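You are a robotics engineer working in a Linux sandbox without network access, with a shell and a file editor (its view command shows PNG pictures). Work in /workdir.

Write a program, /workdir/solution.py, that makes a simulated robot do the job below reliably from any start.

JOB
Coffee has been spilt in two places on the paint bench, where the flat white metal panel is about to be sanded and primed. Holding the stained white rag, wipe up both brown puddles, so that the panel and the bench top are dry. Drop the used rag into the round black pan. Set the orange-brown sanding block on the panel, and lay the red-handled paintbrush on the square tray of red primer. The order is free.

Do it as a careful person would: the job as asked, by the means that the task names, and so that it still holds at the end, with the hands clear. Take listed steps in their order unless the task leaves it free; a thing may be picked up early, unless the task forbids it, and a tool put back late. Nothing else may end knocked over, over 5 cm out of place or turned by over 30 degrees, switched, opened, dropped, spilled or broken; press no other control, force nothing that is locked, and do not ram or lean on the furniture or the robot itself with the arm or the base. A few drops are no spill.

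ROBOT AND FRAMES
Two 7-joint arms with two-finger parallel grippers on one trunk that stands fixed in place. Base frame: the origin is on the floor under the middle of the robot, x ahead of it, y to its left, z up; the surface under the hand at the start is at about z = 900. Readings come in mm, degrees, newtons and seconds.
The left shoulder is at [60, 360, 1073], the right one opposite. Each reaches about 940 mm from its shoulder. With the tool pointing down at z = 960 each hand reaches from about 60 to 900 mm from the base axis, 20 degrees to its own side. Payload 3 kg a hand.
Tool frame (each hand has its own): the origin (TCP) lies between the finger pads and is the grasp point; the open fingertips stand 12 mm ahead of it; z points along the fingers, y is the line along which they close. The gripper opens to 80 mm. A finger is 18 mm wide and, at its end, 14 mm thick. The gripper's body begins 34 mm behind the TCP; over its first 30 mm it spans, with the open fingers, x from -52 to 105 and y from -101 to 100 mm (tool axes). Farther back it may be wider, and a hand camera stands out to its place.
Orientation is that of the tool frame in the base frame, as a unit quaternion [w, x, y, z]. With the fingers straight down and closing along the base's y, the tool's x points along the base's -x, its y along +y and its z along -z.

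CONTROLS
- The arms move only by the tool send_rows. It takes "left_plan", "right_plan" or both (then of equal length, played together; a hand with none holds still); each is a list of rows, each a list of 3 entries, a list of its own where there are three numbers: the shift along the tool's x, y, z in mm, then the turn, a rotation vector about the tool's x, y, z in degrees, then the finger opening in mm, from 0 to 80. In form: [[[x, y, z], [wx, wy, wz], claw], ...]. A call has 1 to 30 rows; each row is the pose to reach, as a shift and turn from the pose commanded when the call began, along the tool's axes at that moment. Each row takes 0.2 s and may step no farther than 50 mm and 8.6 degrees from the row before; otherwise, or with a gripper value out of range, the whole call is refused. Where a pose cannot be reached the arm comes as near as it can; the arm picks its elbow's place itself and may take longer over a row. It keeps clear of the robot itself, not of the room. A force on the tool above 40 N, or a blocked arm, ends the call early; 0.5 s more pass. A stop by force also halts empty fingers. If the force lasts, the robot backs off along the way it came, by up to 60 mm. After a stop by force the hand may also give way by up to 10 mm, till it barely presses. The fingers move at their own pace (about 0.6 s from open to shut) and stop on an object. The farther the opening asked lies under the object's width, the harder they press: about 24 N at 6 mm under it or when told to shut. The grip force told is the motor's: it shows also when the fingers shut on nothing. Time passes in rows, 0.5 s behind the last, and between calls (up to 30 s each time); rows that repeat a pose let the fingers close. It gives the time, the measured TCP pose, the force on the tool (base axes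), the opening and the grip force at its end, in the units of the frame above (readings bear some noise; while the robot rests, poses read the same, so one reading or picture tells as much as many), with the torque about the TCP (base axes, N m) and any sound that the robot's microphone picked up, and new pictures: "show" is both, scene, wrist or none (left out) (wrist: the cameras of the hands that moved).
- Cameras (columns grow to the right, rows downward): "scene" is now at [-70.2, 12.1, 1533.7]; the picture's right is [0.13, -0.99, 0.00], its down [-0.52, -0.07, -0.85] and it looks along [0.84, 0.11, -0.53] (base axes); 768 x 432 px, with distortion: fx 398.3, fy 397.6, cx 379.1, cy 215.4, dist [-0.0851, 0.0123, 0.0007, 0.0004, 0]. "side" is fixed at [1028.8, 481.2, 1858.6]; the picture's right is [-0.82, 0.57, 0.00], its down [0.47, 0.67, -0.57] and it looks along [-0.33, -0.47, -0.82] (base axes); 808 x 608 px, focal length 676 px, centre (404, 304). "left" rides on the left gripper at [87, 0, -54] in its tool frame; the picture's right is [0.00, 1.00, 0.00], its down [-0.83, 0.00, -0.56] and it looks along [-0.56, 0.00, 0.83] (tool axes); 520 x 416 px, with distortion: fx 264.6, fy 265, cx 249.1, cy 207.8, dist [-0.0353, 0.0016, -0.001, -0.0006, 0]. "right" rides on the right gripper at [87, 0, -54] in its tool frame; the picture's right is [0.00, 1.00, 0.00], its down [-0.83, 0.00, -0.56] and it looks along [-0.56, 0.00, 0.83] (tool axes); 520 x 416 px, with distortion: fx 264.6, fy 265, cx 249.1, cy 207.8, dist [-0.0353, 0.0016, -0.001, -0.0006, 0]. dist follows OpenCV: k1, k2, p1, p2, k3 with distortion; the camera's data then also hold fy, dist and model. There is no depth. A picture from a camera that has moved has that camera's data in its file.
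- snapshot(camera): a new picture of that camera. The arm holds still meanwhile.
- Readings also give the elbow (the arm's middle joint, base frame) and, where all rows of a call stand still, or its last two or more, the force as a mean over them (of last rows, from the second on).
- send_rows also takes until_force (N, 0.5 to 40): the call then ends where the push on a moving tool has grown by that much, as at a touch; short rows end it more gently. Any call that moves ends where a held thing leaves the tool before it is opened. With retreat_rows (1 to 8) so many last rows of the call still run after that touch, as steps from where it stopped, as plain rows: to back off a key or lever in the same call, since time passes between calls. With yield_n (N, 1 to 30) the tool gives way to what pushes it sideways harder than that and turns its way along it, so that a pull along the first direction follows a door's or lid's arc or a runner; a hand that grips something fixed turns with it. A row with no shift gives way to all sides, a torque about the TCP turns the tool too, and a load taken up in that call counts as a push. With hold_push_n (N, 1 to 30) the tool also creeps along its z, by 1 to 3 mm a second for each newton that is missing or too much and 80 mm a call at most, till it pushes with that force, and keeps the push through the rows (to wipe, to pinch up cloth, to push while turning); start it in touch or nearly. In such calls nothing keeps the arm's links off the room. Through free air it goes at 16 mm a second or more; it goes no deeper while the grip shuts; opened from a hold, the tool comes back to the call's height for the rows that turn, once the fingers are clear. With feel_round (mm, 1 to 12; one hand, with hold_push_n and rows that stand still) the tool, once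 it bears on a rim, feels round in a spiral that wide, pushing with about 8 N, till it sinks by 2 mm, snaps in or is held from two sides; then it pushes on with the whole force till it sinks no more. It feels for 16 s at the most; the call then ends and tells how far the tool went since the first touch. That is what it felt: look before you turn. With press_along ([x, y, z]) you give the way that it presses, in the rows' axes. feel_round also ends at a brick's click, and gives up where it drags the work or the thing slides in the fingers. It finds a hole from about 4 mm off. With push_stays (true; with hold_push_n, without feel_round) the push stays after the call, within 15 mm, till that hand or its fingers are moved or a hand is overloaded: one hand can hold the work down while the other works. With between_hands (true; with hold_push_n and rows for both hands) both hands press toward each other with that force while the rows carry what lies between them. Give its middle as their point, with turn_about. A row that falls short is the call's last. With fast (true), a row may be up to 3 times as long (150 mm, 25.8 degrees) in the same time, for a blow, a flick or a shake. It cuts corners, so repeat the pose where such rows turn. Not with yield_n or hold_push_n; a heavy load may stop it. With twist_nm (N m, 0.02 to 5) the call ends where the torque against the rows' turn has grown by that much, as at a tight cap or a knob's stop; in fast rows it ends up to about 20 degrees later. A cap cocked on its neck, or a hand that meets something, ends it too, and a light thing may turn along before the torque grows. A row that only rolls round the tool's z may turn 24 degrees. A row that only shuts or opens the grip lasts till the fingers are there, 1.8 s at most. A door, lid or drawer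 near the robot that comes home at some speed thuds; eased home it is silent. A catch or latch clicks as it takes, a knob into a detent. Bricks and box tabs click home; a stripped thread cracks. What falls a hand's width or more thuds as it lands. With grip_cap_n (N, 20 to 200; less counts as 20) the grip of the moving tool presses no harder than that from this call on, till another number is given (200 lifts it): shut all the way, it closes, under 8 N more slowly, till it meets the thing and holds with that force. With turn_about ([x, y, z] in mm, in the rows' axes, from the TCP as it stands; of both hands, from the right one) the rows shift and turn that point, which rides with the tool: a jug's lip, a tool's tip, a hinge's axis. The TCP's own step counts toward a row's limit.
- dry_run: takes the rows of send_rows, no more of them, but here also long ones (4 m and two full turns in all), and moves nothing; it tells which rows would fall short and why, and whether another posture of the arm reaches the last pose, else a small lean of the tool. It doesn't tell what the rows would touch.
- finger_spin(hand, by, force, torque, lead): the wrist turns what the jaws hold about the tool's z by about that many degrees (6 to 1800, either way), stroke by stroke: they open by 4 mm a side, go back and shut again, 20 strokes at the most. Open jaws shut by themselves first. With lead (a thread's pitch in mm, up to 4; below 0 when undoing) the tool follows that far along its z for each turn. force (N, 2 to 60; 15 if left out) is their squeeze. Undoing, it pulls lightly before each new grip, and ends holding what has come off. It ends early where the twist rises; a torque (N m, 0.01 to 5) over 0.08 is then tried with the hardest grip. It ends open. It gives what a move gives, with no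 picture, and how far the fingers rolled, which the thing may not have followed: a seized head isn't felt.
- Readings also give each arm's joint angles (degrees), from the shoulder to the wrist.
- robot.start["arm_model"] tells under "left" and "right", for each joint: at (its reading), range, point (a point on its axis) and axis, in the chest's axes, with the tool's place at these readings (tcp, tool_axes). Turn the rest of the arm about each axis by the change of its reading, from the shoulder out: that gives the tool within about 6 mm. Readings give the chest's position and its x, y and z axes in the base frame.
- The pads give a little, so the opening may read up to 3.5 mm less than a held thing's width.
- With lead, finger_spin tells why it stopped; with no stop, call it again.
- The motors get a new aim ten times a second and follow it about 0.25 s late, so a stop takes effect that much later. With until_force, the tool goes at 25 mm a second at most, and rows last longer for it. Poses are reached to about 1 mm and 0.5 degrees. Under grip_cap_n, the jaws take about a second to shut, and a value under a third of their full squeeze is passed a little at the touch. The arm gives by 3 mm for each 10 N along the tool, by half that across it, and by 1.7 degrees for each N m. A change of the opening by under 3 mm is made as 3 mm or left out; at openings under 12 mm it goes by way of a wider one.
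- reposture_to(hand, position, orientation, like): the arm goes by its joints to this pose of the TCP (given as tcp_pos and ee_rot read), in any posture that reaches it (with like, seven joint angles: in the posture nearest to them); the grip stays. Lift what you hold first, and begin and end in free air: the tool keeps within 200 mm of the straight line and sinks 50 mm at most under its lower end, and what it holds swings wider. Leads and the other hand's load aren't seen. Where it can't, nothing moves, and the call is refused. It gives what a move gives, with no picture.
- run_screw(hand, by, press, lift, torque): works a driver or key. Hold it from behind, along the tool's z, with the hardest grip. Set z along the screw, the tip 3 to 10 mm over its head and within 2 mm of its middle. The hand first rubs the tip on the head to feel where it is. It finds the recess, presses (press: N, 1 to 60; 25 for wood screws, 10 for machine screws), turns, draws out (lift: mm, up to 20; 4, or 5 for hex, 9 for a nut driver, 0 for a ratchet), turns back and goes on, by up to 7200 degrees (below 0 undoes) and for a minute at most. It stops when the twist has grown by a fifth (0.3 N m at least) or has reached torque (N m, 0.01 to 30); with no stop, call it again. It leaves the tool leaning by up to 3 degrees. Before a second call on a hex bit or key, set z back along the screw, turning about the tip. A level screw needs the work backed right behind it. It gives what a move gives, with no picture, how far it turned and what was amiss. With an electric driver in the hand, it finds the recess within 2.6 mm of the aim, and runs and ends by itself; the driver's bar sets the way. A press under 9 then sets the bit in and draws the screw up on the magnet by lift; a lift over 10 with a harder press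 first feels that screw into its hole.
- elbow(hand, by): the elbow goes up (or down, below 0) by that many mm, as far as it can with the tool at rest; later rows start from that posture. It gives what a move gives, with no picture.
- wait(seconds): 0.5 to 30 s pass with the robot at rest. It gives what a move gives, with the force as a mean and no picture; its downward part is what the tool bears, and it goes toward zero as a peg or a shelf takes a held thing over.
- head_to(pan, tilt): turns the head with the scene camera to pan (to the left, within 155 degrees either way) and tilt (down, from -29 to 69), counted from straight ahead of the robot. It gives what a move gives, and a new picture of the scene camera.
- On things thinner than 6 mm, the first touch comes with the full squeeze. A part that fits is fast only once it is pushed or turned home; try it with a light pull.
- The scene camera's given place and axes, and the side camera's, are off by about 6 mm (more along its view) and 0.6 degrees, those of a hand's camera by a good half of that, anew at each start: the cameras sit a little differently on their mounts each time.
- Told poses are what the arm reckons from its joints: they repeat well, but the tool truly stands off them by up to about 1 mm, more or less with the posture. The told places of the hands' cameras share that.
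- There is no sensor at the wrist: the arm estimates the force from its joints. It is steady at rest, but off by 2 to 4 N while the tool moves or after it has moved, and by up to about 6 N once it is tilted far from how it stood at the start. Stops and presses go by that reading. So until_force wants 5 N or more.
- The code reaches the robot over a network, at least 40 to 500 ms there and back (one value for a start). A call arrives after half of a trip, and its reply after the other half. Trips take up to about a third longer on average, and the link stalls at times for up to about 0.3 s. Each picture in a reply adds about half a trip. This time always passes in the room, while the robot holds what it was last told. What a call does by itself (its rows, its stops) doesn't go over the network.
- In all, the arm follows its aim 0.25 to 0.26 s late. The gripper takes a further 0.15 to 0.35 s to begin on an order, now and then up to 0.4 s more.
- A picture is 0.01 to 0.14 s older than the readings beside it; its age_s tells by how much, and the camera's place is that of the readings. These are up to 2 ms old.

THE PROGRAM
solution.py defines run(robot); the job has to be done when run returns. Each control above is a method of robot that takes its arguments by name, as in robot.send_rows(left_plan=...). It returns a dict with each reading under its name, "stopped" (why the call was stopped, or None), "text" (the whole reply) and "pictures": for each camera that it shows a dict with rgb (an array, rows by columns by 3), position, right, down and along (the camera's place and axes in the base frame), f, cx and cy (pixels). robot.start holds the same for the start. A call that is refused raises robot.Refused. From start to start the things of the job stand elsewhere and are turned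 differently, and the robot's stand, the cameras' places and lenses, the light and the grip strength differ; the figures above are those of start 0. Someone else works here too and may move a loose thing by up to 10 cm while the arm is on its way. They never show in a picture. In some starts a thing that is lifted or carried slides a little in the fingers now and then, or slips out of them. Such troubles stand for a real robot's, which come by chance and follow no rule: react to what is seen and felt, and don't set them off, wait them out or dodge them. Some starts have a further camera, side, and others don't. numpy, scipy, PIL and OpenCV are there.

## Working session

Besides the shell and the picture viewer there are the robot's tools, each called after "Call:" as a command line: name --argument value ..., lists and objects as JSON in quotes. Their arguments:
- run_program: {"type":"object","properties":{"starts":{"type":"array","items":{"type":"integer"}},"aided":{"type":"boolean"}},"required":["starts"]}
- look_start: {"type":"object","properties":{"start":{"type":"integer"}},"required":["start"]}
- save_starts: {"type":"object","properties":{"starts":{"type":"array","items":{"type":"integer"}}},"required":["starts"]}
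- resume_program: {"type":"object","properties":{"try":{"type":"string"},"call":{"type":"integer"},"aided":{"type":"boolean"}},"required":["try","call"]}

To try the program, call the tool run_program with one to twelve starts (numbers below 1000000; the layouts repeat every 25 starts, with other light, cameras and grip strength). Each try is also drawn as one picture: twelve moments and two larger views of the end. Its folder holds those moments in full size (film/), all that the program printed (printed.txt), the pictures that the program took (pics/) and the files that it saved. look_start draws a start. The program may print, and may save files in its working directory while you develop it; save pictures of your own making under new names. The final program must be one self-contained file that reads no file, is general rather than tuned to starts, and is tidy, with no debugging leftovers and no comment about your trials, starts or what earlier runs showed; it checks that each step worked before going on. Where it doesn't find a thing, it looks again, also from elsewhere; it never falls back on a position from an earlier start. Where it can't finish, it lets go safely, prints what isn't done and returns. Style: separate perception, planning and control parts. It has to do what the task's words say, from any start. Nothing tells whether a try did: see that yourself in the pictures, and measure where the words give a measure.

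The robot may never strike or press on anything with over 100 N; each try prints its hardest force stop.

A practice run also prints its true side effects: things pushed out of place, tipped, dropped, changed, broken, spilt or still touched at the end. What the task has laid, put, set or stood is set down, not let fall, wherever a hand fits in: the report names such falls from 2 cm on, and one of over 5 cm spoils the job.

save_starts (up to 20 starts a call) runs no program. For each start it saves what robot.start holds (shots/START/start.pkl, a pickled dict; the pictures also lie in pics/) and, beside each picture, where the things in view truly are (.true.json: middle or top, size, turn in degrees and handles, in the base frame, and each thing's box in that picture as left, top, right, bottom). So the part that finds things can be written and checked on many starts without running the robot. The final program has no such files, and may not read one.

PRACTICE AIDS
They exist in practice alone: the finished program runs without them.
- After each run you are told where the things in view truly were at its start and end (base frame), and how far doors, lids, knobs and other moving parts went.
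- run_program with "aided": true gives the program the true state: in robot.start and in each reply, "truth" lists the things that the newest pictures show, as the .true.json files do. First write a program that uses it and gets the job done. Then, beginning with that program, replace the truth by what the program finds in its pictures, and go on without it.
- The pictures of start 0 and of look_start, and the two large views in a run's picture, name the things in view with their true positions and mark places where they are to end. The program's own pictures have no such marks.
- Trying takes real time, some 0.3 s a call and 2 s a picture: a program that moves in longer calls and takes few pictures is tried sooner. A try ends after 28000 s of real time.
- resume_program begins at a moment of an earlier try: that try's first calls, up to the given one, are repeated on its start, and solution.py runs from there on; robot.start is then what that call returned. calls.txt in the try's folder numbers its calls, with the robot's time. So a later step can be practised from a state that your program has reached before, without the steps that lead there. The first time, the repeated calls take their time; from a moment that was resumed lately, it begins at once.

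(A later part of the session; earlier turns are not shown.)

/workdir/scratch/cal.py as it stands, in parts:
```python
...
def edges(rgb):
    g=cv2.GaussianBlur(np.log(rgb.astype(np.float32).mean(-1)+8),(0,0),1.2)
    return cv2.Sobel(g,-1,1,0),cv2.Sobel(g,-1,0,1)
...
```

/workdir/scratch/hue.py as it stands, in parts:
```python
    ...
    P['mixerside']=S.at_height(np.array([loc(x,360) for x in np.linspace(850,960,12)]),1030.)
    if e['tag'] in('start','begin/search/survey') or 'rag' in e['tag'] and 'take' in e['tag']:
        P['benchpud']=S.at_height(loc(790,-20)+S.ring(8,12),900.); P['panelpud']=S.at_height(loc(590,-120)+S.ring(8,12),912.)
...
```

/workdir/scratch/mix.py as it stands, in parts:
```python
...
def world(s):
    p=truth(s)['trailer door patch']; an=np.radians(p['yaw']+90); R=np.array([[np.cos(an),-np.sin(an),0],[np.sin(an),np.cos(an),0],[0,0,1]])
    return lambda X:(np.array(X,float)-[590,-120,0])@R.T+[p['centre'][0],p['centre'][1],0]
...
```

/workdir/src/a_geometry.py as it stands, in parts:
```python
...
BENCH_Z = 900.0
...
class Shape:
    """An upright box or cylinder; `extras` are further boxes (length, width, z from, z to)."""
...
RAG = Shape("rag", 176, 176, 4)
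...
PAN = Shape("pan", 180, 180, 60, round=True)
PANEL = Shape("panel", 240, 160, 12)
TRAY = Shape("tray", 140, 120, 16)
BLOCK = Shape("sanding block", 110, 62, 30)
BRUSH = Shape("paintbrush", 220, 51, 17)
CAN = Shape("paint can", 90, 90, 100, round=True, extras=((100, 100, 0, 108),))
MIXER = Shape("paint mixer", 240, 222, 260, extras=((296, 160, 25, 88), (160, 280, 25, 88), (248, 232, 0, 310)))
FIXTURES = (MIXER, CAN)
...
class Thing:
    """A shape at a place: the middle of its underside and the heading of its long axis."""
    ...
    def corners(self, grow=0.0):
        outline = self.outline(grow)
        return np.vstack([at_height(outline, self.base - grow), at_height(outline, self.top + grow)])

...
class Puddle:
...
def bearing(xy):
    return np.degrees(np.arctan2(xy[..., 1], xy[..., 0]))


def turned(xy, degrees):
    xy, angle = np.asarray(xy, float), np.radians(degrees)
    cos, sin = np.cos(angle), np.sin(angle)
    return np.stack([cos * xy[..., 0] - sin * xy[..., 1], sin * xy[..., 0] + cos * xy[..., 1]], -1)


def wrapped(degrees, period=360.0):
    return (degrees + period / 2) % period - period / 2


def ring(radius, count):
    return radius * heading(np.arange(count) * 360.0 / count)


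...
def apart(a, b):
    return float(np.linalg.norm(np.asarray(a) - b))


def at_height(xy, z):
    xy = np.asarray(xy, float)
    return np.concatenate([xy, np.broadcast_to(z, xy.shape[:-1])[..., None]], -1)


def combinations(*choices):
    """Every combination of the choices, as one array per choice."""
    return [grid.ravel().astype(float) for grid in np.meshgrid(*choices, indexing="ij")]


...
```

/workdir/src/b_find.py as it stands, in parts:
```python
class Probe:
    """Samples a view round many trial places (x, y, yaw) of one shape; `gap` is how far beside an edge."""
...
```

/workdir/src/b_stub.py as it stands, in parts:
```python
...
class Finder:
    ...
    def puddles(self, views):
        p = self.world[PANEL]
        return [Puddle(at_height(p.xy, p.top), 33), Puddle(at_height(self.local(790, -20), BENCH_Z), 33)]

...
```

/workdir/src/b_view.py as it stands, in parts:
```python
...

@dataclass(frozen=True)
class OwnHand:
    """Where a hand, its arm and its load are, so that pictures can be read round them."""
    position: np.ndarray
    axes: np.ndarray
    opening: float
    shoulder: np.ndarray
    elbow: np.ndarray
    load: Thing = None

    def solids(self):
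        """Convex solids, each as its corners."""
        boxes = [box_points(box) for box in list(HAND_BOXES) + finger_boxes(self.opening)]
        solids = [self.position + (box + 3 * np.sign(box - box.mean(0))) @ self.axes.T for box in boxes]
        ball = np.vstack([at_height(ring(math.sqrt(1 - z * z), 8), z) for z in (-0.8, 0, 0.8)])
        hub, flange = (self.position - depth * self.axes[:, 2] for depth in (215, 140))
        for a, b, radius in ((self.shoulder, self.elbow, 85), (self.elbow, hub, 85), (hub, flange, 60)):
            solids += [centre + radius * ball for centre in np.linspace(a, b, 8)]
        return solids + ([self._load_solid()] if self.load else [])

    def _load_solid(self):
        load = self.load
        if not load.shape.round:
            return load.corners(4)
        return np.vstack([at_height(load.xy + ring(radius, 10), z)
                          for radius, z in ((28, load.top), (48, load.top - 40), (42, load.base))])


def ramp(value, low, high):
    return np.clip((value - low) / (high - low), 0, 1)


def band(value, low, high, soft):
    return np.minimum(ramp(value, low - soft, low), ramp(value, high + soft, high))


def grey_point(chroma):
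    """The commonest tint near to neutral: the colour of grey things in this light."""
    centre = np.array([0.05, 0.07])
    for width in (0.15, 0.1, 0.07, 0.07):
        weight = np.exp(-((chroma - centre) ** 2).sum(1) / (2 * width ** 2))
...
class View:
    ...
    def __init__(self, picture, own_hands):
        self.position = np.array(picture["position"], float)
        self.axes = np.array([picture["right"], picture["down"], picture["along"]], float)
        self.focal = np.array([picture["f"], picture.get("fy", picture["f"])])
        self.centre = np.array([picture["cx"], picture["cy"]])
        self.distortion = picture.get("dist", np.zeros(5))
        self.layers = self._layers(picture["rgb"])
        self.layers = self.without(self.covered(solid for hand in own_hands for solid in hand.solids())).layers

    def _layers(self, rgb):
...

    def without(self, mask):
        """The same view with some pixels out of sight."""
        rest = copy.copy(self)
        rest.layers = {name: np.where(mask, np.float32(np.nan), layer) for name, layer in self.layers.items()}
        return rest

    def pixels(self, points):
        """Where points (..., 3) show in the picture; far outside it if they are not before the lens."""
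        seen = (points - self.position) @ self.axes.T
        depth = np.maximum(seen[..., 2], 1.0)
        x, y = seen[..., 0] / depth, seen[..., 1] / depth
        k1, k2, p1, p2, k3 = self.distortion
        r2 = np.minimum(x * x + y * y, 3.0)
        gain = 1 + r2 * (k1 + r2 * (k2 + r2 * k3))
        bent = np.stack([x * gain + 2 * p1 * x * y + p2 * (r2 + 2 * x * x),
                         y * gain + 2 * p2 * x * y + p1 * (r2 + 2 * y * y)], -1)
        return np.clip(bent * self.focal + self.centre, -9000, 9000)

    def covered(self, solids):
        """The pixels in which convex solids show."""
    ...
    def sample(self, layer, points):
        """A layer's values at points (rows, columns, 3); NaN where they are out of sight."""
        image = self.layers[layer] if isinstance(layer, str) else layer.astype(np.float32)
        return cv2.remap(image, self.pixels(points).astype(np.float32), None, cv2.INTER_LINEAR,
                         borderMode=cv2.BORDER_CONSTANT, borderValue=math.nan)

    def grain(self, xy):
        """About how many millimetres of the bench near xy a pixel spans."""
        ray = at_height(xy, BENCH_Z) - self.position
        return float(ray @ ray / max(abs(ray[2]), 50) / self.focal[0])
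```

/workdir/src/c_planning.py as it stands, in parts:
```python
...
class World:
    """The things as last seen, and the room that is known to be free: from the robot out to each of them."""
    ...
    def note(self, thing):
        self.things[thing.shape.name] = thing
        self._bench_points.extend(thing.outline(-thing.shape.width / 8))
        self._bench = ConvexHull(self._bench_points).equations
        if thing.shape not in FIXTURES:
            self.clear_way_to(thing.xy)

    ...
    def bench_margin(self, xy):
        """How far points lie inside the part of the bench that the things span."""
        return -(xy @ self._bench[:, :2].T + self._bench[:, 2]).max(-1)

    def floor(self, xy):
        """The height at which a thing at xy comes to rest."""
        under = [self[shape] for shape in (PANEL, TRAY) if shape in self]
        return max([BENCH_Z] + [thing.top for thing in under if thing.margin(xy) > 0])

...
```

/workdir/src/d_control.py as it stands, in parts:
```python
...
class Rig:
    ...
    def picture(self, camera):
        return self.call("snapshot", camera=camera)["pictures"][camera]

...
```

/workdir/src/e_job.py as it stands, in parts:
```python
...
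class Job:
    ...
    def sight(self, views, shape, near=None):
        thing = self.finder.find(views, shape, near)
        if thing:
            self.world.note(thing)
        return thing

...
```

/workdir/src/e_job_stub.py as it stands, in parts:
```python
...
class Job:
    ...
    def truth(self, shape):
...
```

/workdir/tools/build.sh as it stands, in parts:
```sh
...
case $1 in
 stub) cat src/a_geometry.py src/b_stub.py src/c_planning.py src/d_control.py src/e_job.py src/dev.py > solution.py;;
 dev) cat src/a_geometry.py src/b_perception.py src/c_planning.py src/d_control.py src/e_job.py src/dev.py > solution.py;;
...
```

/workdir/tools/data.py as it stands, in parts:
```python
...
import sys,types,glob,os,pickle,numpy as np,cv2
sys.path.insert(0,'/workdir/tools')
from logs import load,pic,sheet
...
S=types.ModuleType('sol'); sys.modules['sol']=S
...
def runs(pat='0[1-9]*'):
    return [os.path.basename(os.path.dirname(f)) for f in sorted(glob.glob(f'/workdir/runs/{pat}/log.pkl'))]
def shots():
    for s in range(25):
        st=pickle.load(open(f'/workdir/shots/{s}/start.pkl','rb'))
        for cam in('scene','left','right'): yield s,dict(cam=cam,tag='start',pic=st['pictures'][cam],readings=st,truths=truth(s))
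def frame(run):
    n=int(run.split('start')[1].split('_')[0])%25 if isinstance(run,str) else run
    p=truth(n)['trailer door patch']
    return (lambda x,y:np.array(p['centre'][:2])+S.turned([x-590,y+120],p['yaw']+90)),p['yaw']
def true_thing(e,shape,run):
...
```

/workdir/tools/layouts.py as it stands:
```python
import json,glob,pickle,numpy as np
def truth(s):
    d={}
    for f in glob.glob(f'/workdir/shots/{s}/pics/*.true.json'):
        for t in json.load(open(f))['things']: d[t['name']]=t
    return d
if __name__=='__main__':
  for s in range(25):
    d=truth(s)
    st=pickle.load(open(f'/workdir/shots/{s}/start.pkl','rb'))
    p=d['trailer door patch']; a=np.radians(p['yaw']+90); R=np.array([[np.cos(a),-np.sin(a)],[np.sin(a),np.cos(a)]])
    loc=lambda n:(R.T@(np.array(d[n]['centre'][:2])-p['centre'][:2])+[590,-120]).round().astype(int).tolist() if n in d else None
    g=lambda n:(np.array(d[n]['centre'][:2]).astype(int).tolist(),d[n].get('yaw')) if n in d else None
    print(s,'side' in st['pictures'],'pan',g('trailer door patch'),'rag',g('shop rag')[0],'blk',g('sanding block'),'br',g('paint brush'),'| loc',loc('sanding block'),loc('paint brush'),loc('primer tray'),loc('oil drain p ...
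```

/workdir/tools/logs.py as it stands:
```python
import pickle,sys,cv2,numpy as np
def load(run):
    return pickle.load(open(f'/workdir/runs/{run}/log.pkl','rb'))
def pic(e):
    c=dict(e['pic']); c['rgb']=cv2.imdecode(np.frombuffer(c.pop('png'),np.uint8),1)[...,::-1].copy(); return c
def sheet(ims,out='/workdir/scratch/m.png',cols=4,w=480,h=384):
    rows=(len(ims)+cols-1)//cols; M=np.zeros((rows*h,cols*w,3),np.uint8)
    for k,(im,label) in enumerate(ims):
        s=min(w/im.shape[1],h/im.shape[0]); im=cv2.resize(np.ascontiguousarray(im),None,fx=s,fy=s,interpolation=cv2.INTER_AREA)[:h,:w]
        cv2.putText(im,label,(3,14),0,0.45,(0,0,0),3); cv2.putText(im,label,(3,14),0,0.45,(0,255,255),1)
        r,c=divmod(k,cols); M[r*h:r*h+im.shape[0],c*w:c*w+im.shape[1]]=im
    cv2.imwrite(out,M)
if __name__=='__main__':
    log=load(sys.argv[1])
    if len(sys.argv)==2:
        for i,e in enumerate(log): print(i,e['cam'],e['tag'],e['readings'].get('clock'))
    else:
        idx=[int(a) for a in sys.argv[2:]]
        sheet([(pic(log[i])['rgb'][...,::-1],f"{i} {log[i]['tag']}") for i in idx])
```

View /workdir/scratch/m.png

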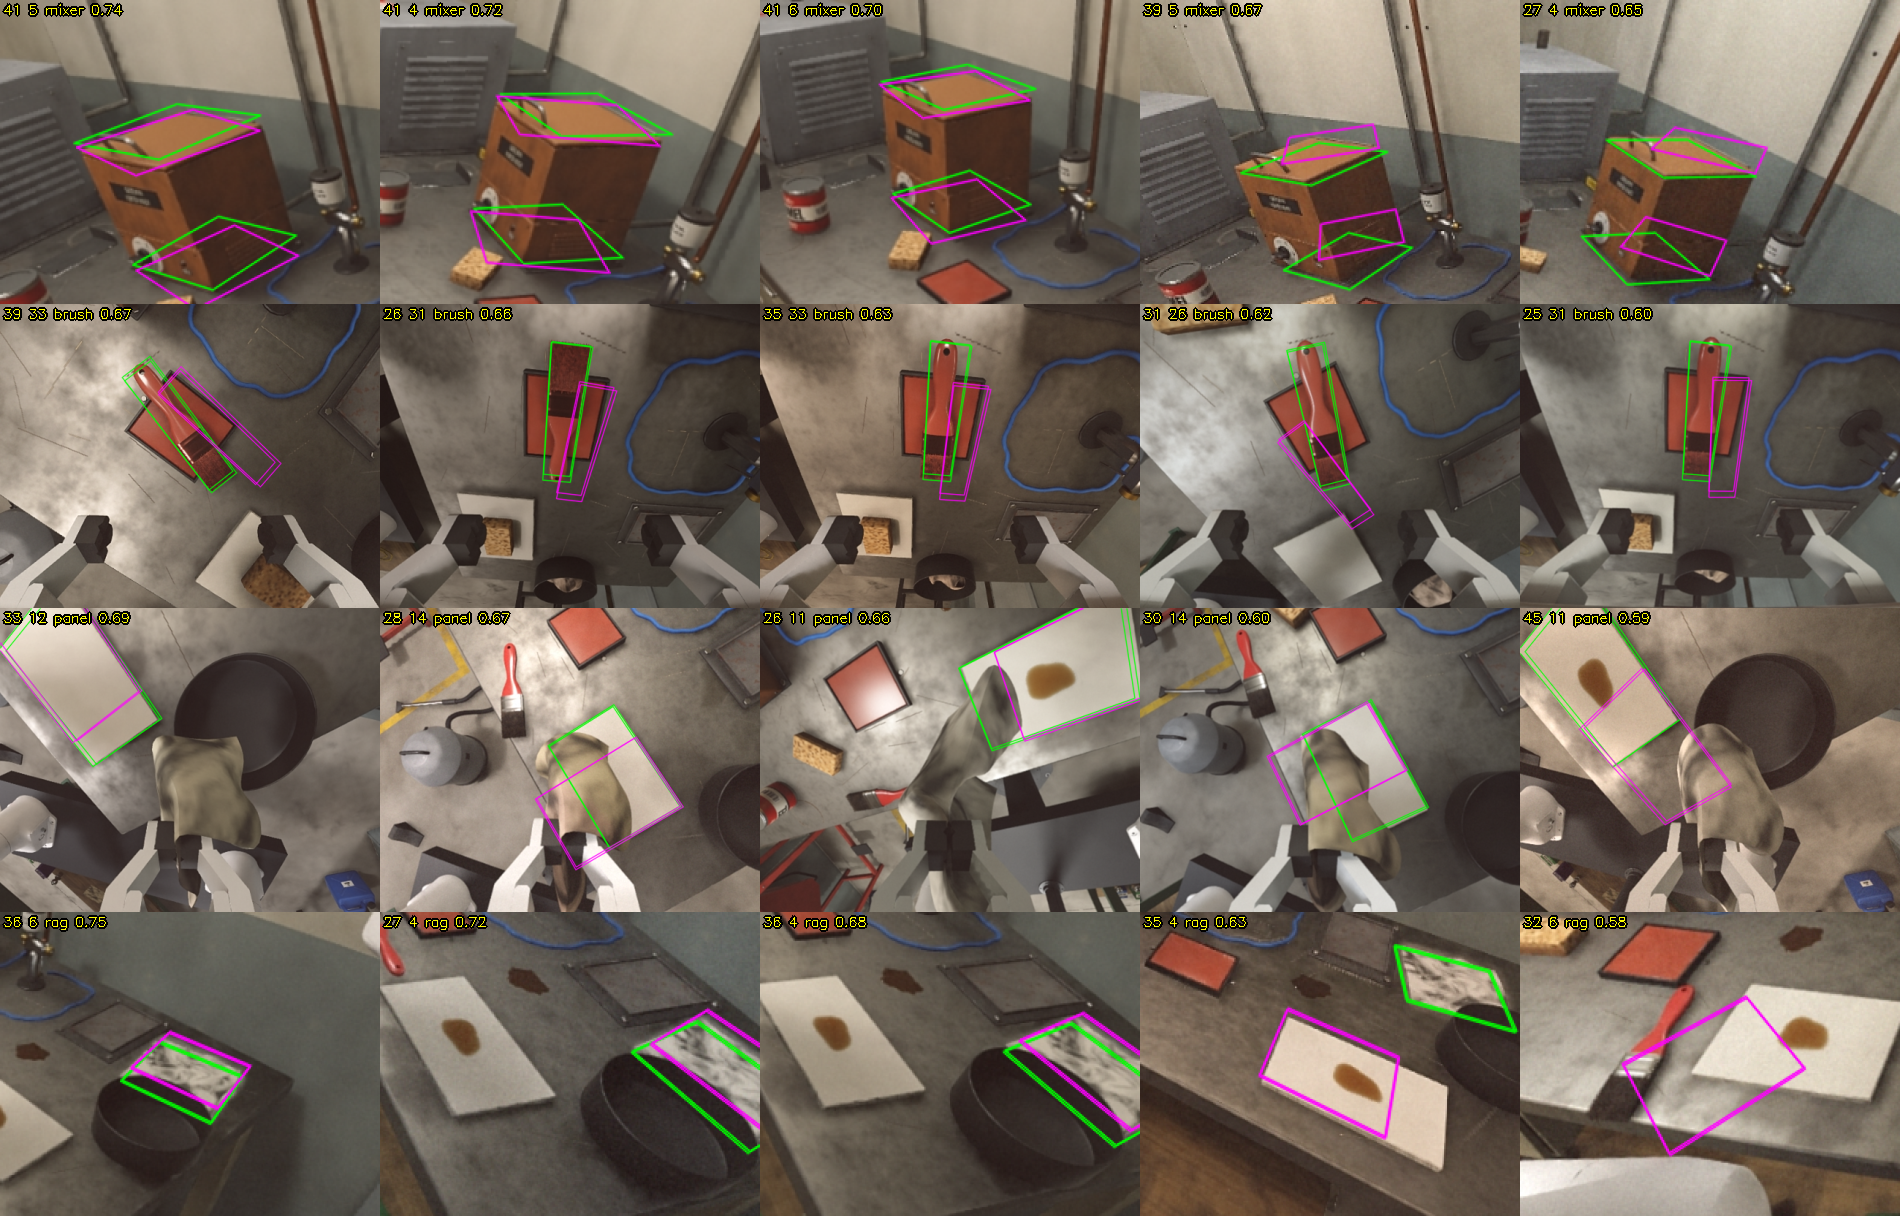

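```bash
cd /workdir; export OMP_NUM_THREADS=1; python - <<'EOF'
p='src/a_geometry.py'; s=open(p).read()
s=s.replace('''MIXER = Shape("paint mixer", 240, 222, 260, extras=((296, 160, 25, 88), (160, 280, 25, 88), (248, 232, 0, 310)))''',
'''MIXER = Shape("paint mixer", 232, 232, 260, extras=((288, 160, 25, 88), (160, 288, 25, 88), (248, 248, 0, 310)))''')
open(p,'w').write(s)
p='src/b_view.py'; s=open(p).read()
s=s.replace('''        self.layers = self.without(self.covered(solid for hand in own_hands for solid in hand.solids())).layers
''','''        hidden = self.covered(solid for hand in own_hands for solid in hand.solids())
        for layer in self.layers.values():
            layer[hidden] = np.nan
''')
a=s.index('    def without'); b=s.index('    def pixels')
s=s[:a]+'''    def without(self, solids, layer):
        """The same view, with one layer blanked where the solids show."""
        rest = copy.copy(self)
        rest.layers = {**self.layers, layer: np.where(self.covered(solids), np.float32(np.nan), self.layers[layer])}
        return rest

'''+s[b:]
s+='''

class HandCamera:
    """Corrects where a hand's camera sits sideways, by the open fingers that mirror each other in its pictures."""
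    FINGER_ROWS, FINGER_DEPTH = slice(270, 400), 100.0

    def __init__(self):
        self.edges = []
        self.error = 0.0

    def learn(self, picture):
        grey = cv2.GaussianBlur(np.log(picture["rgb"].mean(-1) + 8), (0, 0), 1.2)[self.FINGER_ROWS]
        self.edges.append([cv2.Sobel(grey, -1, 1, 0), cv2.Sobel(grey, -1, 0, 1)])
        across, down = np.clip(np.median(self.edges, axis=0), -0.6, 0.6)
        left = np.arange(60, 230)
        sums = round(2 * picture["cx"]) + np.arange(-44, 45)
        symmetry = [(down[:, left] * down[:, total - left] - across[:, left] * across[:, total - left]).sum()
                    for total in sums]
        self.error = (sums[np.argmax(symmetry)] / 2 - picture["cx"]) * self.FINGER_DEPTH / picture["f"]

    def corrected(self, picture):
        return dict(picture, position=np.array(picture["position"]) - self.error * np.array(picture["right"]))
'''
open(p,'w').write(s)

p='src/b_find.py'; s=open(p).read()
a=s.index('@dataclass(frozen=True)\nclass Looks')
s=s[:a]+'''@dataclass(frozen=True)
class Looks:
    """How a shape is told in a picture.

    It stands out in `layer` (lighter if `sign` is 1) between two radii, as its `mimics` do too;
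    `match` scores trial places, whose yaws repeat after `period`.
    """
    layer: str
    sign: int
    radii: tuple
    match: object
    period: float
    enough: float
    mimics: tuple = ()


LOOKS = {
    PANEL: Looks("light", 1, (70, 170), panel_match, 180, 0.62),
    RAG: Looks("light", 1, (70, 140), rag_match, 90, 0.52, (PANEL, PAN)),
    PAN: Looks("light", -1, (75, 125), pan_match, 0, 0.62),
    TRAY: Looks("red", 1, (45, 110), tray_match, 180, 0.6),
    BLOCK: Looks("yellow", 1, (24, 80), block_match, 180, 0.62),
    BRUSH: Looks("red", 1, (10, 45), brush_match, 360, 0.45, (TRAY,)),
    CAN: Looks("red", 1, (35, 90), can_match, 0, 0.6, (TRAY, BRUSH)),
    MIXER: Looks("orange", 1, (90, 260), mixer_match, 90, 0.55),
}


def raster(centre, extent, spacing):
    offsets = np.arange(-extent, extent + 1, spacing)
    return centre + np.stack(np.meshgrid(offsets, offsets), -1)


def local_mean(values, size):
    """The mean of the values that are in sight within a square of `size` cells."""
    seen = np.isfinite(values)
    total, weight = (ndimage.uniform_filter(a, size, mode="constant") for a in (np.where(seen, values, 0.0), 1.0 * seen))
    return total / np.maximum(weight, 0.05)


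@dataclass(frozen=True)
class Fit:
    thing: Thing
    score: float
    grain: float


class Fitter:
    """Finds the place at which one shape matches one view best."""

    def __init__(self, view, shape, base):
        self.view, self.shape, self.base, self.looks = view, shape, base, LOOKS[shape]

    def match(self, places, gap):
        if self.shape.round:
            places[:, 2] = bearing(self.view.position[:2] - places[:, :2])
        gap = max(gap, 0.9 * self.view.grain(places[:, :2].mean(0)))
        return self.looks.match(Probe(self.view, places, self.base, gap))

    def hints(self, centre, extent, count):
        """Places at which the shape's layer stands out from what is round it."""
        spacing = np.clip(self.looks.radii[0] / 2, 8, 18)
        xy = raster(centre, extent, spacing)
        values = self.looks.sign * self.view.sample(self.looks.layer, at_height(xy, self.base + 0.6 * self.shape.height))
        inner, outer = (local_mean(values, 1 + round(1.7 * radius / spacing)) for radius in self.looks.radii)
        standout = np.where(np.isfinite(values), inner - outer, -1.0)
        peaks = (standout == ndimage.maximum_filter(standout, 5)) & (standout > 0.02)
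        return xy[peaks][np.argsort(-standout[peaks])[:count]]

    def around(self, xy):
        """The best of a coarse set of places round a hint, and its score."""
        stride = np.clip(self.shape.width / 8, 8, 20)
        along = across = stride * (np.arange(-7, 8) if self.shape is MIXER else np.arange(-3, 4))
        if self.shape is BRUSH:
            along, across = np.arange(-8, 108, 12), stride * np.arange(-1, 2)
        x, y, yaw = combinations(along, across, np.arange(0, max(self.looks.period, 1), 10))
        places = np.column_stack([xy + turned(np.column_stack([x, y]), yaw), yaw])
        scores = self.match(places, 0.9 * stride)
        return places[scores.argmax()], scores.max()

    def refine(self, place):
        """Climb from a place (x, y, yaw) to the best match near it."""
        moves = np.column_stack(combinations((0, -1, 1), (0, -1, 1), (0,) if self.shape.round else (0, -1, 1)))
        blur = 5 if self.shape is RAG else 1.5
        for stride in (8, 4, 2, 1):
            for _ in range(8):
                places = place + moves * stride * [1, 1, math.degrees(1 / self.shape.radius)]
                best = self.match(places, stride + blur).argmax()
                place = places[best]
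                if best == 0:
                    break
        thing = Thing(self.shape, place[:2], float(wrapped(place[2])), self.base)
        return Fit(thing, float(self.match(place[None], 3 + blur)[0]), self.view.grain(thing.xy))

    def adjust(self, thing):
        return self.refine(np.array([*thing.xy, thing.yaw]))

    def candidates(self, centre, extent):
        """The best matches within `extent` of the centre."""
        trials = [self.around(xy) for xy in self.hints(centre, extent, 5 if extent < 300 else 10)]
        return [self.refine(place) for place, _ in sorted(trials, key=lambda trial: -trial[1])[:3]]


class Finder:
    """Finds things and puddles in views, given what the world already holds."""
    WORK_AREA = np.array([600.0, 0.0]), 1250.0
    REACH = 930.0

    def __init__(self, world, shoulders):
        self.world, self.shoulders = world, np.array(shoulders)

    def find(self, views, shape, near=None):
        """The thing as most views agree on it, from the sharpest of them; `near` is where it was last."""
        fits = [fit for view in views for fit in self._fits(view, shape, near) if self._surety(fit) > 0]
        if not fits:
            return None

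        def agreeing(fit):
            return [other for other in fits if apart(other.thing.xy, fit.thing.xy) < 70]

        winners = max(map(agreeing, fits), key=lambda group: sum(self._surety(fit) ** 2 for fit in group))
        return max(winners, key=lambda fit: self._surety(fit) ** 2 / fit.grain).thing

    def _surety(self, fit):
        shape = fit.thing.shape
        beyond = np.linalg.norm(self.shoulders - fit.thing.xy, axis=1).min() - self.REACH
        return fit.score - LOOKS[shape].enough - (0 if shape in FIXTURES else max(0, beyond) / 500)

    def _fits(self, view, shape, near):
        """At most one fit for each place; where the thing was last, it is given the benefit of the doubt."""
        view = self._without_mimics(view, shape)
        fitter = Fitter(view, shape, near.base if near else BENCH_Z)
        fits = fitter.candidates(*((near.xy, 120 + shape.radius) if near else self.WORK_AREA))
        if near:
            stayed = fitter.adjust(near)
            fits = [max([stayed] + [fit for fit in fits if fit.score > stayed.score + 0.08], key=lambda fit: fit.score)]
        distinct = []
        for fit in sorted(fits, key=lambda fit: -fit.score):
            if all(apart(fit.thing.xy, other.thing.xy) > 70 for other in distinct):
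                distinct.append(self._settled(view, fit))
        return distinct

    def _settled(self, view, fit):
        """The fit at the height of what lies under it."""
        thing = fit.thing
        base = self.world.floor(thing.xy) if thing.shape in (RAG, BLOCK, BRUSH) else BENCH_Z
        return fit if base == thing.base else Fitter(view, thing.shape, base).adjust(thing)

    def _as_seen(self, view, shapes):
        """The known things of these shapes, each where this view shows it."""
        things = [self.world[shape] for shape in shapes if shape in self.world]
        fits = [Fitter(view, thing.shape, thing.base).adjust(thing) for thing in things]
        return [fit.thing if fit.score > LOOKS[thing.shape].enough else thing for thing, fit in zip(things, fits)]

    def _without_mimics(self, view, shape):
        looks = LOOKS[shape]
        return view.without([thing.corners(2) for thing in self._as_seen(view, looks.mimics)], looks.layer)

    # ---- Puddles ----

    def _blots(self, view, centre, extent, height):
        """Brown blots that are darker than the surface at that height, and what of it is in sight."""
        spacing = 3.0 if extent < 300 else 6.0
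        things = self._as_seen(view, (TRAY, PAN, BLOCK, BRUSH, *FIXTURES))
        view = view.without([thing.corners(5) for thing in things], "brown")
        xy = raster(centre, extent, spacing)
        brown, light = (view.sample(layer, at_height(xy, height)) for layer in ("brown", "light"))
        plain = local_mean(np.where(brown < 0.1, light, np.nan), round(130 / spacing))
        labels, count = ndimage.label((brown > 0.12) & (light < plain - 0.08))
        beside_hidden = ndimage.binary_dilation(np.isnan(brown), iterations=2)
        blots = []
        for label in range(1, count + 1):
            cells = labels == label
            middle = xy[cells].mean(0)
            blots.append(Blot(Puddle(at_height(middle, height), np.linalg.norm(xy[cells] - middle, axis=1).max()),
                              cells.sum() * spacing ** 2, float(brown[cells].mean()), bool(beside_hidden[cells].any())))
        return blots, view


@dataclass(frozen=True)
class Blot:
    puddle: Puddle
    area: float
    strength: float
    cut_off: bool
'''
open(p,'w').write(s)
EOF
cat > scratch/ev2.py <<'EOF'
"""Survey on logs: the Finder's picks against the truth."""
import sys,time; sys.path.insert(0,'/workdir/tools')
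from data import *
np.set_printoptions(precision=0,suppress=True,linewidth=200)
SH=[[60,360],[60,-360]]
def surveys():
    for run in runs(sys.argv[1] if len(sys.argv)>1 else '0[1-9]*'):
        es=[e for e in load(run) if e['tag']=='begin/search/survey'][:5]
        yield run,es
    if len(sys.argv)>2:
        L=list(shots())
        for s in range(25): yield s,[e for k,e in L if k==s]
for run,es in surveys():
    t0=time.time(); views=[view(e) for e in es]; W=S.World(SH); F=S.Finder(W,SH); line=''
    for sh in (S.PANEL,S.TRAY,S.PAN,S.RAG,S.BLOCK,S.BRUSH,S.MIXER,S.CAN):
        th=F.find(views,sh); t=true_thing(es[-1],sh,run)
        if th: W.note(th)
        line+=' %s %s'%(sh.name[-5:],'  --   ' if th is None else '   ?   ' if t is None else '%3.0f/%3.0f'%(S.apart(th.xy,t.xy),0 if sh.round else abs(S.wrapped(th.yaw-t.yaw,S.LOOKS[sh].period))))
    print('%3s'%str(run)[-3:],line,'%.1fs'%(time.time()-t0))
    if hasattr(F,'puddles'):
        loc,_=frame(run); print('      puddles',[(np.round(S.apart(p.centre[:2],loc(590,-120) if p.centre[2]>905 else loc(790,-20))),round(p.radius)) for p in F.puddles(views)])
EOF
python scratch/ev2.py '0[1-9]*' shots
```

```text
t25  panel   9/  0 tray  17/  1 pan   8/  0 rag  10/  3 block  10/  1 brush   9/  0 mixer   7/  3 t can  11/  0 5.5s
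t27  panel   2/  1 tray   7/  0 pan   3/  0 rag   9/  1 block   5/  3 brush   2/  2 mixer  10/  2 t can   3/  0 5.3s
t32  panel   3/  0 tray   5/  0 pan   9/  0 rag  22/  2 block  21/  1 brush   3/  0 mixer  16/  2 t can   --    5.1s
t45  panel  15/  0 tray  23/  0 pan   6/  0 rag  10/  0 block  30/  4 brush   4/  0 mixer  31/  4 t can   7/  0 5.7s
t26  panel   6/  0 tray   3/  1 pan   4/  0 rag  25/  2 block   4/  0 brush   2/  0 mixer   9/  2 t can  10/  0 5.3s
t28  panel   7/  0 tray  21/  1 pan   1/  0 rag   4/  3 block  22/  2 brush   3/  0 mixer   5/  2 t can   3/  0 5.5s
t30  panel   2/  0 tray   2/  0 pan   5/  0 rag  16/  3 block   5/  1 brush   3/  1 mixer  18/  4 t can   9/  0 5.4s
t31  panel   3/  1 tray   1/  0 pan   3/  0 rag   5/  2 block   7/  0 brush   7/  1 mixer   4/  0 t can   8/  0 5.1s
t33  panel   8/  0 tray   3/  0 pan   5/  0 rag   9/  1 block   5/  2 brush   7/  1 mixer   9/  3 t can  19/  0 5.5s
t35  panel   9/  0 tray   5/  0 pan  12/  0 rag  10/  2 block   7/  0 brush   9/  1 mixer  17/  1 t can  11/  0 5.3s
t36  panel   9/  0 tray  11/  1 pan   3/  0 rag   9/  2 block   7/  2 brush   4/  1 mixer   7/  2 t can  12/  0 5.4s
t39  panel  20/  0 tray  25/  1 pan   3/  0 rag   7/  3 block   5/  1 brush   5/  0 mixer  25/  0 t can  45/  0 5.6s
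t41  panel   8/  1 tray  21/  0 pan   4/  0 rag   3/  1 block  11/  1 brush   9/  1 mixer  22/  2 t can  16/  0 5.3s
t42  panel   2/  0 tray   1/  1 pan   9/  0 rag  10/  3 block   3/  2 brush   5/  0 mixer  11/  1 t can   7/  0 5.6s
  0  panel   3/  0 tray   4/  0 pan   4/  0 rag   8/  2 block   3/  0 brush   8/  0 mixer  59/ 21 t can  16/  0 2.9s
  1  panel   8/  0 tray   1/  1 pan   5/  0 rag  14/  1 block   2/  0 brush   2/  0 mixer   6/  0 t can  13/  0 3.0s
  2  panel   2/  0 tray   7/  1 pan   2/  0 rag   6/  1 block   1/  2 brush   4/  1 mixer 129/  2 t can   6/  0 2.9s
  3  panel   6/  0 tray  10/  0 pan   5/  0 rag   4/  1 block   6/  2 brush   6/  0 mixer   9/  3 t can  10/  0 2.9s
  4  panel   5/  0 tray   3/  0 pan   9/  0 rag   6/  1 block   2/  1 brush   3/  1 mixer   4/  1 t can  28/  0 2.8s
  5  panel   4/  1 tray   4/  1 pan   4/  0 rag   0/  2 block   3/  0 brush   3/  0 mixer  10/  0 t can  15/  0 2.9s
  6  panel   4/  1 tray   7/  0 pan   2/  0 rag   5/  1 block   7/  0 brush   2/  0 mixer  38/  2 t can   --    2.9s
  7  panel   2/  0 tray   1/  0 pan   8/  0 rag  17/  3 block   3/  0 brush   2/  1 mixer   --    t can   --    2.6s
  8  panel   5/  0 tray   5/  0 pan   2/  0 rag   6/  0 block   6/  0 brush   6/  1 mixer  21/  0 t can  22/  0 2.9s
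  9  panel   6/  0 tray   6/  0 pan   6/  0 rag   3/  1 block  26/  5 brush   3/  1 mixer  19/  1 t can  30/  0 2.7s
 10  panel   2/  0 tray   6/  0 pan   3/  0 rag   8/  2 block   5/  1 brush   7/  1 mixer   8/  0 t can   7/  0 2.9s
 11  panel   2/  0 tray  10/  0 pan   3/  0 rag   3/  0 block   8/  2 brush   6/  0 mixer  42/  1 t can  28/  0 3.1s
 12  panel   1/  1 tray   2/  1 pan   3/  0 rag   9/  0 block   2/  0 brush   4/  1 mixer  16/  4 t can   5/  0 2.8s
 13  panel   5/  0 tray   6/  0 pan   8/  0 rag   5/  0 block   2/  0 brush   6/  0 mixer   7/  3 t can   8/  0 2.8s
 14  panel   6/  0 tray   9/  0 pan   4/  0 rag   6/  1 block   7/  1 brush   3/  1 mixer   3/  1 t can  11/  0 2.6s
 15  panel   5/  0 tray   6/  0 pan   1/  0 rag   3/  0 block  10/  1 brush   7/  0 mixer  16/  3 t can   --    2.7s
 16  panel   6/  1 tray   9/  1 pan   3/  0 rag   4/  0 block  10/  1 brush   6/  1 mixer  28/  2 t can  15/  0 2.9s
 17  panel   1/  0 tray   1/  0 pan   6/  0 rag   7/  1 block   4/  1 brush  10/  1 mixer  10/  2 t can   --    3.1s
 18  panel   5/  0 tray   5/  1 pan   5/  0 rag   8/  2 block   9/  1 brush   5/  1 mixer  12/  1 t can  14/  0 3.3s
 19  panel   8/  1 tray   3/  0 pan   5/  0 rag   8/  0 block   3/  0 brush   4/  1 mixer  10/  0 t can  13/  0 3.0s
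 20  panel   3/  1 tray   3/  1 pan   3/  0 rag   3/  1 block   8/  2 brush   3/  1 mixer  23/  4 t can   8/  0 3.1s
 21  panel   5/  1 tray   9/  1 pan   6/  0 rag  21/  1 block  14/  1 brush   7/  1 mixer  16/  3 t can   --    3.0s
 22  panel   1/  0 tray  11/  1 pan   3/  0 rag  11/  1 block  11/  3 brush  11/  0 mixer   7/  0 t can  15/  0 3.1s
 23  panel   8/  0 tray   2/  1 pan   3/  0 rag   8/  2 block   5/  0 brush   4/  0 mixer  11/  1 t can  13/  0 2.9s
 24  panel   3/  1 tray  11/  0 pan   5/  0 rag  11/  0 block   6/  0 brush   5/  0 mixer  37/  1 t can  16/  0 3.0s
```

```bash
cd /workdir; export OMP_NUM_THREADS=1; cat > scratch/ev3.py <<'EOF'
"""Blot statistics in survey views."""
import sys,time; sys.path.insert(0,'/workdir/tools')
from data import *
np.set_printoptions(precision=2,suppress=True,linewidth=200)
SH=[[60,360],[60,-360]]
def surveys():
    for run in runs():
        yield run,[e for e in load(run) if e['tag']=='begin/search/survey'][:5]
    L=list(shots())
    for s in range(25): yield s,[e for k,e in L if k==s]
T={'panel':[],'bench':[]}; Fa=[]; miss=[]
for run,es in surveys():
    views=[view(e) for e in es]; W=S.World(SH); F=S.Finder(W,SH); loc,_=frame(run)
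    for sh in (S.PANEL,S.TRAY,S.PAN,S.RAG,S.BLOCK,S.BRUSH,S.MIXER,S.CAN):
        t=true_thing(es[-1],sh,run)
        if t: W.note(t)
    n={'panel':0,'bench':0}
    for k,v in enumerate(views):
        blots,_=F._blots(v,loc(700,100),700,900.)
        for b in blots:
            xy=b.puddle.centre[:2]; m=W.bench_margin(xy)
            if m<-40 or b.area<100: continue
            row=(b.area,b.strength,b.puddle.radius,b.area/(np.pi*max(b.puddle.radius,3)**2),b.cut_off,m)
            if S.apart(xy,loc(590,-120))<50: T['panel'].append(row); n['panel']+=1
            elif S.apart(xy,loc(790,-20))<50: T['bench'].append(row); n['bench']+=1
            else:
                p=true_thing(es[-1],S.PANEL,run); Fa.append((row,str(run)[-3:],k,np.round(S.turned(xy-p.xy,-(p.yaw+90))+[590,-120])))
    miss.append((n['panel'],n['bench']))
for k in T: print(k,len(T[k]),'\n',np.percentile(np.array(T[k],float),[0,5,25,50,100],axis=0))
print(miss)
for r in sorted(Fa,key=lambda r:-r[0][0]*r[0][1]*r[0][3])[:25]: print(np.array(r[0],float),r[1:])
print(len(Fa))
EOF
python scratch/ev3.py
```

```text
panel 144 
 [[ 180.      0.31    8.4     0.36    0.     53.65]
 [2458.8     0.39   34.19    0.6     0.     69.08]
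 [2952.      0.43   36.86    0.65    0.     78.17]
 [3060.      0.46   37.89    0.68    0.     85.55]
 [3384.      0.57   42.1     0.81    1.    110.29]]
bench 160 
 [[ 108.      0.13    4.47    0.25    0.    215.23]
 [ 108.      0.15    6.      0.35    0.    225.25]
 [2106.      0.19   31.91    0.65    0.    236.85]
 [2844.      0.24   34.01    0.78    0.    241.4 ]
 [3420.      0.58   41.81    1.72    1.    266.83]]
[(5, 6), (5, 5), (4, 4), (5, 5), (5, 5), (5, 5), (5, 4), (5, 5), (5, 5), (5, 9), (5, 4), (5, 5), (5, 6), (5, 4), (3, 4), (3, 3), (3, 5), (3, 3), (2, 4), (3, 3), (3, 3), (4, 3), (3, 3), (3, 5), (3, 3), (3, 4), (3, 4), (3, 3), (3, 5), (3, 3), (3, 3), (3, 3), (3, 6), (3, 3), (3, 3), (3, 3), (3, 3), (3, 3), (3, 3)]
[8244.      0.22  262.05    0.04    1.    -28.98] ('5', 1, array([427.,  36.]))
[1116.      0.13   27.44    0.47    0.    164.04] ('1', 0, array([845., 324.]))
[792.     0.27  31.13   0.26   1.   173.09] ('0', 1, array([833., 374.]))
[144.     0.15   4.24   2.55   0.   -18.5 ] ('t33', 1, array([1035.,  213.]))
[432.     0.25  19.65   0.36   1.   221.47] ('6', 0, array([723., 379.]))
[5652.      0.19  236.01    0.03    1.    -29.17] ('14', 1, array([428.,  97.]))
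[1116.      0.19   47.74    0.16    1.    -31.74] ('9', 1, array([423., 269.]))
[108.     0.16   4.47   1.72   0.   -25.67] ('12', 1, array([421., 387.]))
[108.     0.15   4.47   1.72   0.   -37.46] ('12', 0, array([1054.,  213.]))
[216.     0.19  10.82   0.59   1.   -17.8 ] ('16', 1, array([435., 203.]))
[288.     0.18  13.83   0.48   0.   -35.53] ('16', 1, array([438., 286.]))
[252.     0.18  12.74   0.49   0.   -25.17] ('16', 1, array([438., 243.]))
[144.     0.13   6.18   1.2    1.   150.31] ('1', 2, array([858., 340.]))
[504.     0.14  22.97   0.3    0.   -37.44] ('t30', 2, array([421.,  25.]))
[144.     0.18   7.65   0.78   0.   -37.  ] ('t26', 3, array([424., 232.]))
[144.     0.12   6.71   1.02   0.   146.21] ('1', 0, array([864., 309.]))
[144.     0.21   9.     0.57   1.    73.55] ('0', 1, array([933., 372.]))
[108.     0.13   6.     0.95   0.   -21.84] ('t45', 1, array([1039.,  188.]))
[108.     0.12   6.     0.95   0.   192.51] ('t25', 1, array([816., 336.]))
19
```

```bash
cd /workdir; export OMP_NUM_THREADS=1; cat > scratch/ev4.py <<'EOF'
"""Blots in close views."""
import sys,time; sys.path.insert(0,'/workdir/tools')
from data import *
np.set_printoptions(precision=2,suppress=True,linewidth=200)
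SH=[[60,360],[60,-360]]; ims=[]
for run in runs():
    loc,_=frame(run); es=[e for e in load(run) if 'wet_spots' in e['tag']]
    line=''
    for k,e in enumerate(es[:4]):
        W=S.World(SH); F=S.Finder(W,SH)
        for sh in (S.PANEL,S.TRAY,S.PAN,S.BLOCK,S.BRUSH,S.MIXER,S.CAN):
            t=true_thing(e,sh,run)
            if t: W.note(t)
        c,z=(loc(590,-120),912.) if k<2 else (loc(790,-20),900.)
        v=view(e); blots,v2=F._blots(v,c,110,z)
        vis=np.isfinite(v2.sample('brown',S.at_height(c+np.vstack([S.ring(r,16) for r in(15,35,55)]),z)[None])).mean()
        line+=' | vis %.2f '%vis+' '.join('(%d %.2f r%d d%d%s)'%(b.area,b.strength,b.puddle.radius,S.apart(b.puddle.centre[:2],c),' CUT'*b.cut_off) for b in blots if b.area>20)
        if k==2: ims.append((v.rgb[...,::-1],run[-2:]))
    print(run[-2:],line)
sheet(ims,cols=5,w=380,h=304)
EOF
python scratch/ev4.py
```

```text
25  | vis 1.00 (2880 0.48 r38 d5) | vis 1.00  | vis 1.00 (3078 0.26 r36 d3) | vis 1.00 
27  | vis 1.00 (3078 0.46 r39 d3) | vis 1.00  | vis 1.00 (3276 0.40 r37 d0) | vis 1.00 
32  | vis 1.00 (2781 0.52 r37 d5) | vis 1.00  | vis 1.00 (3123 0.50 r36 d3) | vis 1.00 
45  | vis 1.00 (2988 0.44 r38 d2) | vis 1.00  | vis 1.00 (3123 0.35 r35 d3) | vis 1.00 
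26  | vis 1.00 (2844 0.51 r36 d4) | vis 1.00 (54 0.12 r4 d122) (27 0.12 r2 d118) | vis 1.00 (3150 0.27 r36 d3) | vis 1.00 
28  | vis 1.00 (2943 0.48 r37 d3) | vis 1.00  | vis 1.00 (3123 0.36 r37 d1) | vis 1.00 
30  | vis 1.00 (3114 0.48 r39 d8) | vis 1.00  | vis 1.00 (3204 0.34 r36 d4) | vis 1.00 
31  | vis 1.00 (3204 0.49 r39 d4) | vis 1.00  | vis 1.00 (3312 0.37 r36 d6) | vis 1.00 
33  | vis 1.00 (3105 0.46 r39 d2) | vis 1.00  | vis 1.00 (3168 0.35 r35 d2) | vis 1.00 
35  | vis 1.00 (2943 0.51 r38 d7) | vis 1.00 (45 0.14 r4 d108 CUT) | vis 1.00 (3078 0.27 r35 d6) | vis 1.00 
36  | vis 1.00 (2934 0.47 r38 d3) | vis 1.00  | vis 1.00 (3204 0.34 r36 d4) | vis 1.00 
39  | vis 1.00 (2988 0.46 r37 d3) | vis 1.00  | vis 1.00 (3186 0.35 r35 d2) | vis 1.00 
41  | vis 1.00 (2943 0.44 r38 d3) | vis 1.00  | vis 1.00 (3267 0.35 r36 d1) | vis 1.00 
42  | vis 1.00 (2970 0.54 r38 d5) | vis 1.00 (2970 0.53 r38 d4) | vis 1.00 (3285 0.43 r36 d6) | vis 1.00 (2682 0.39 r31 d7)
```

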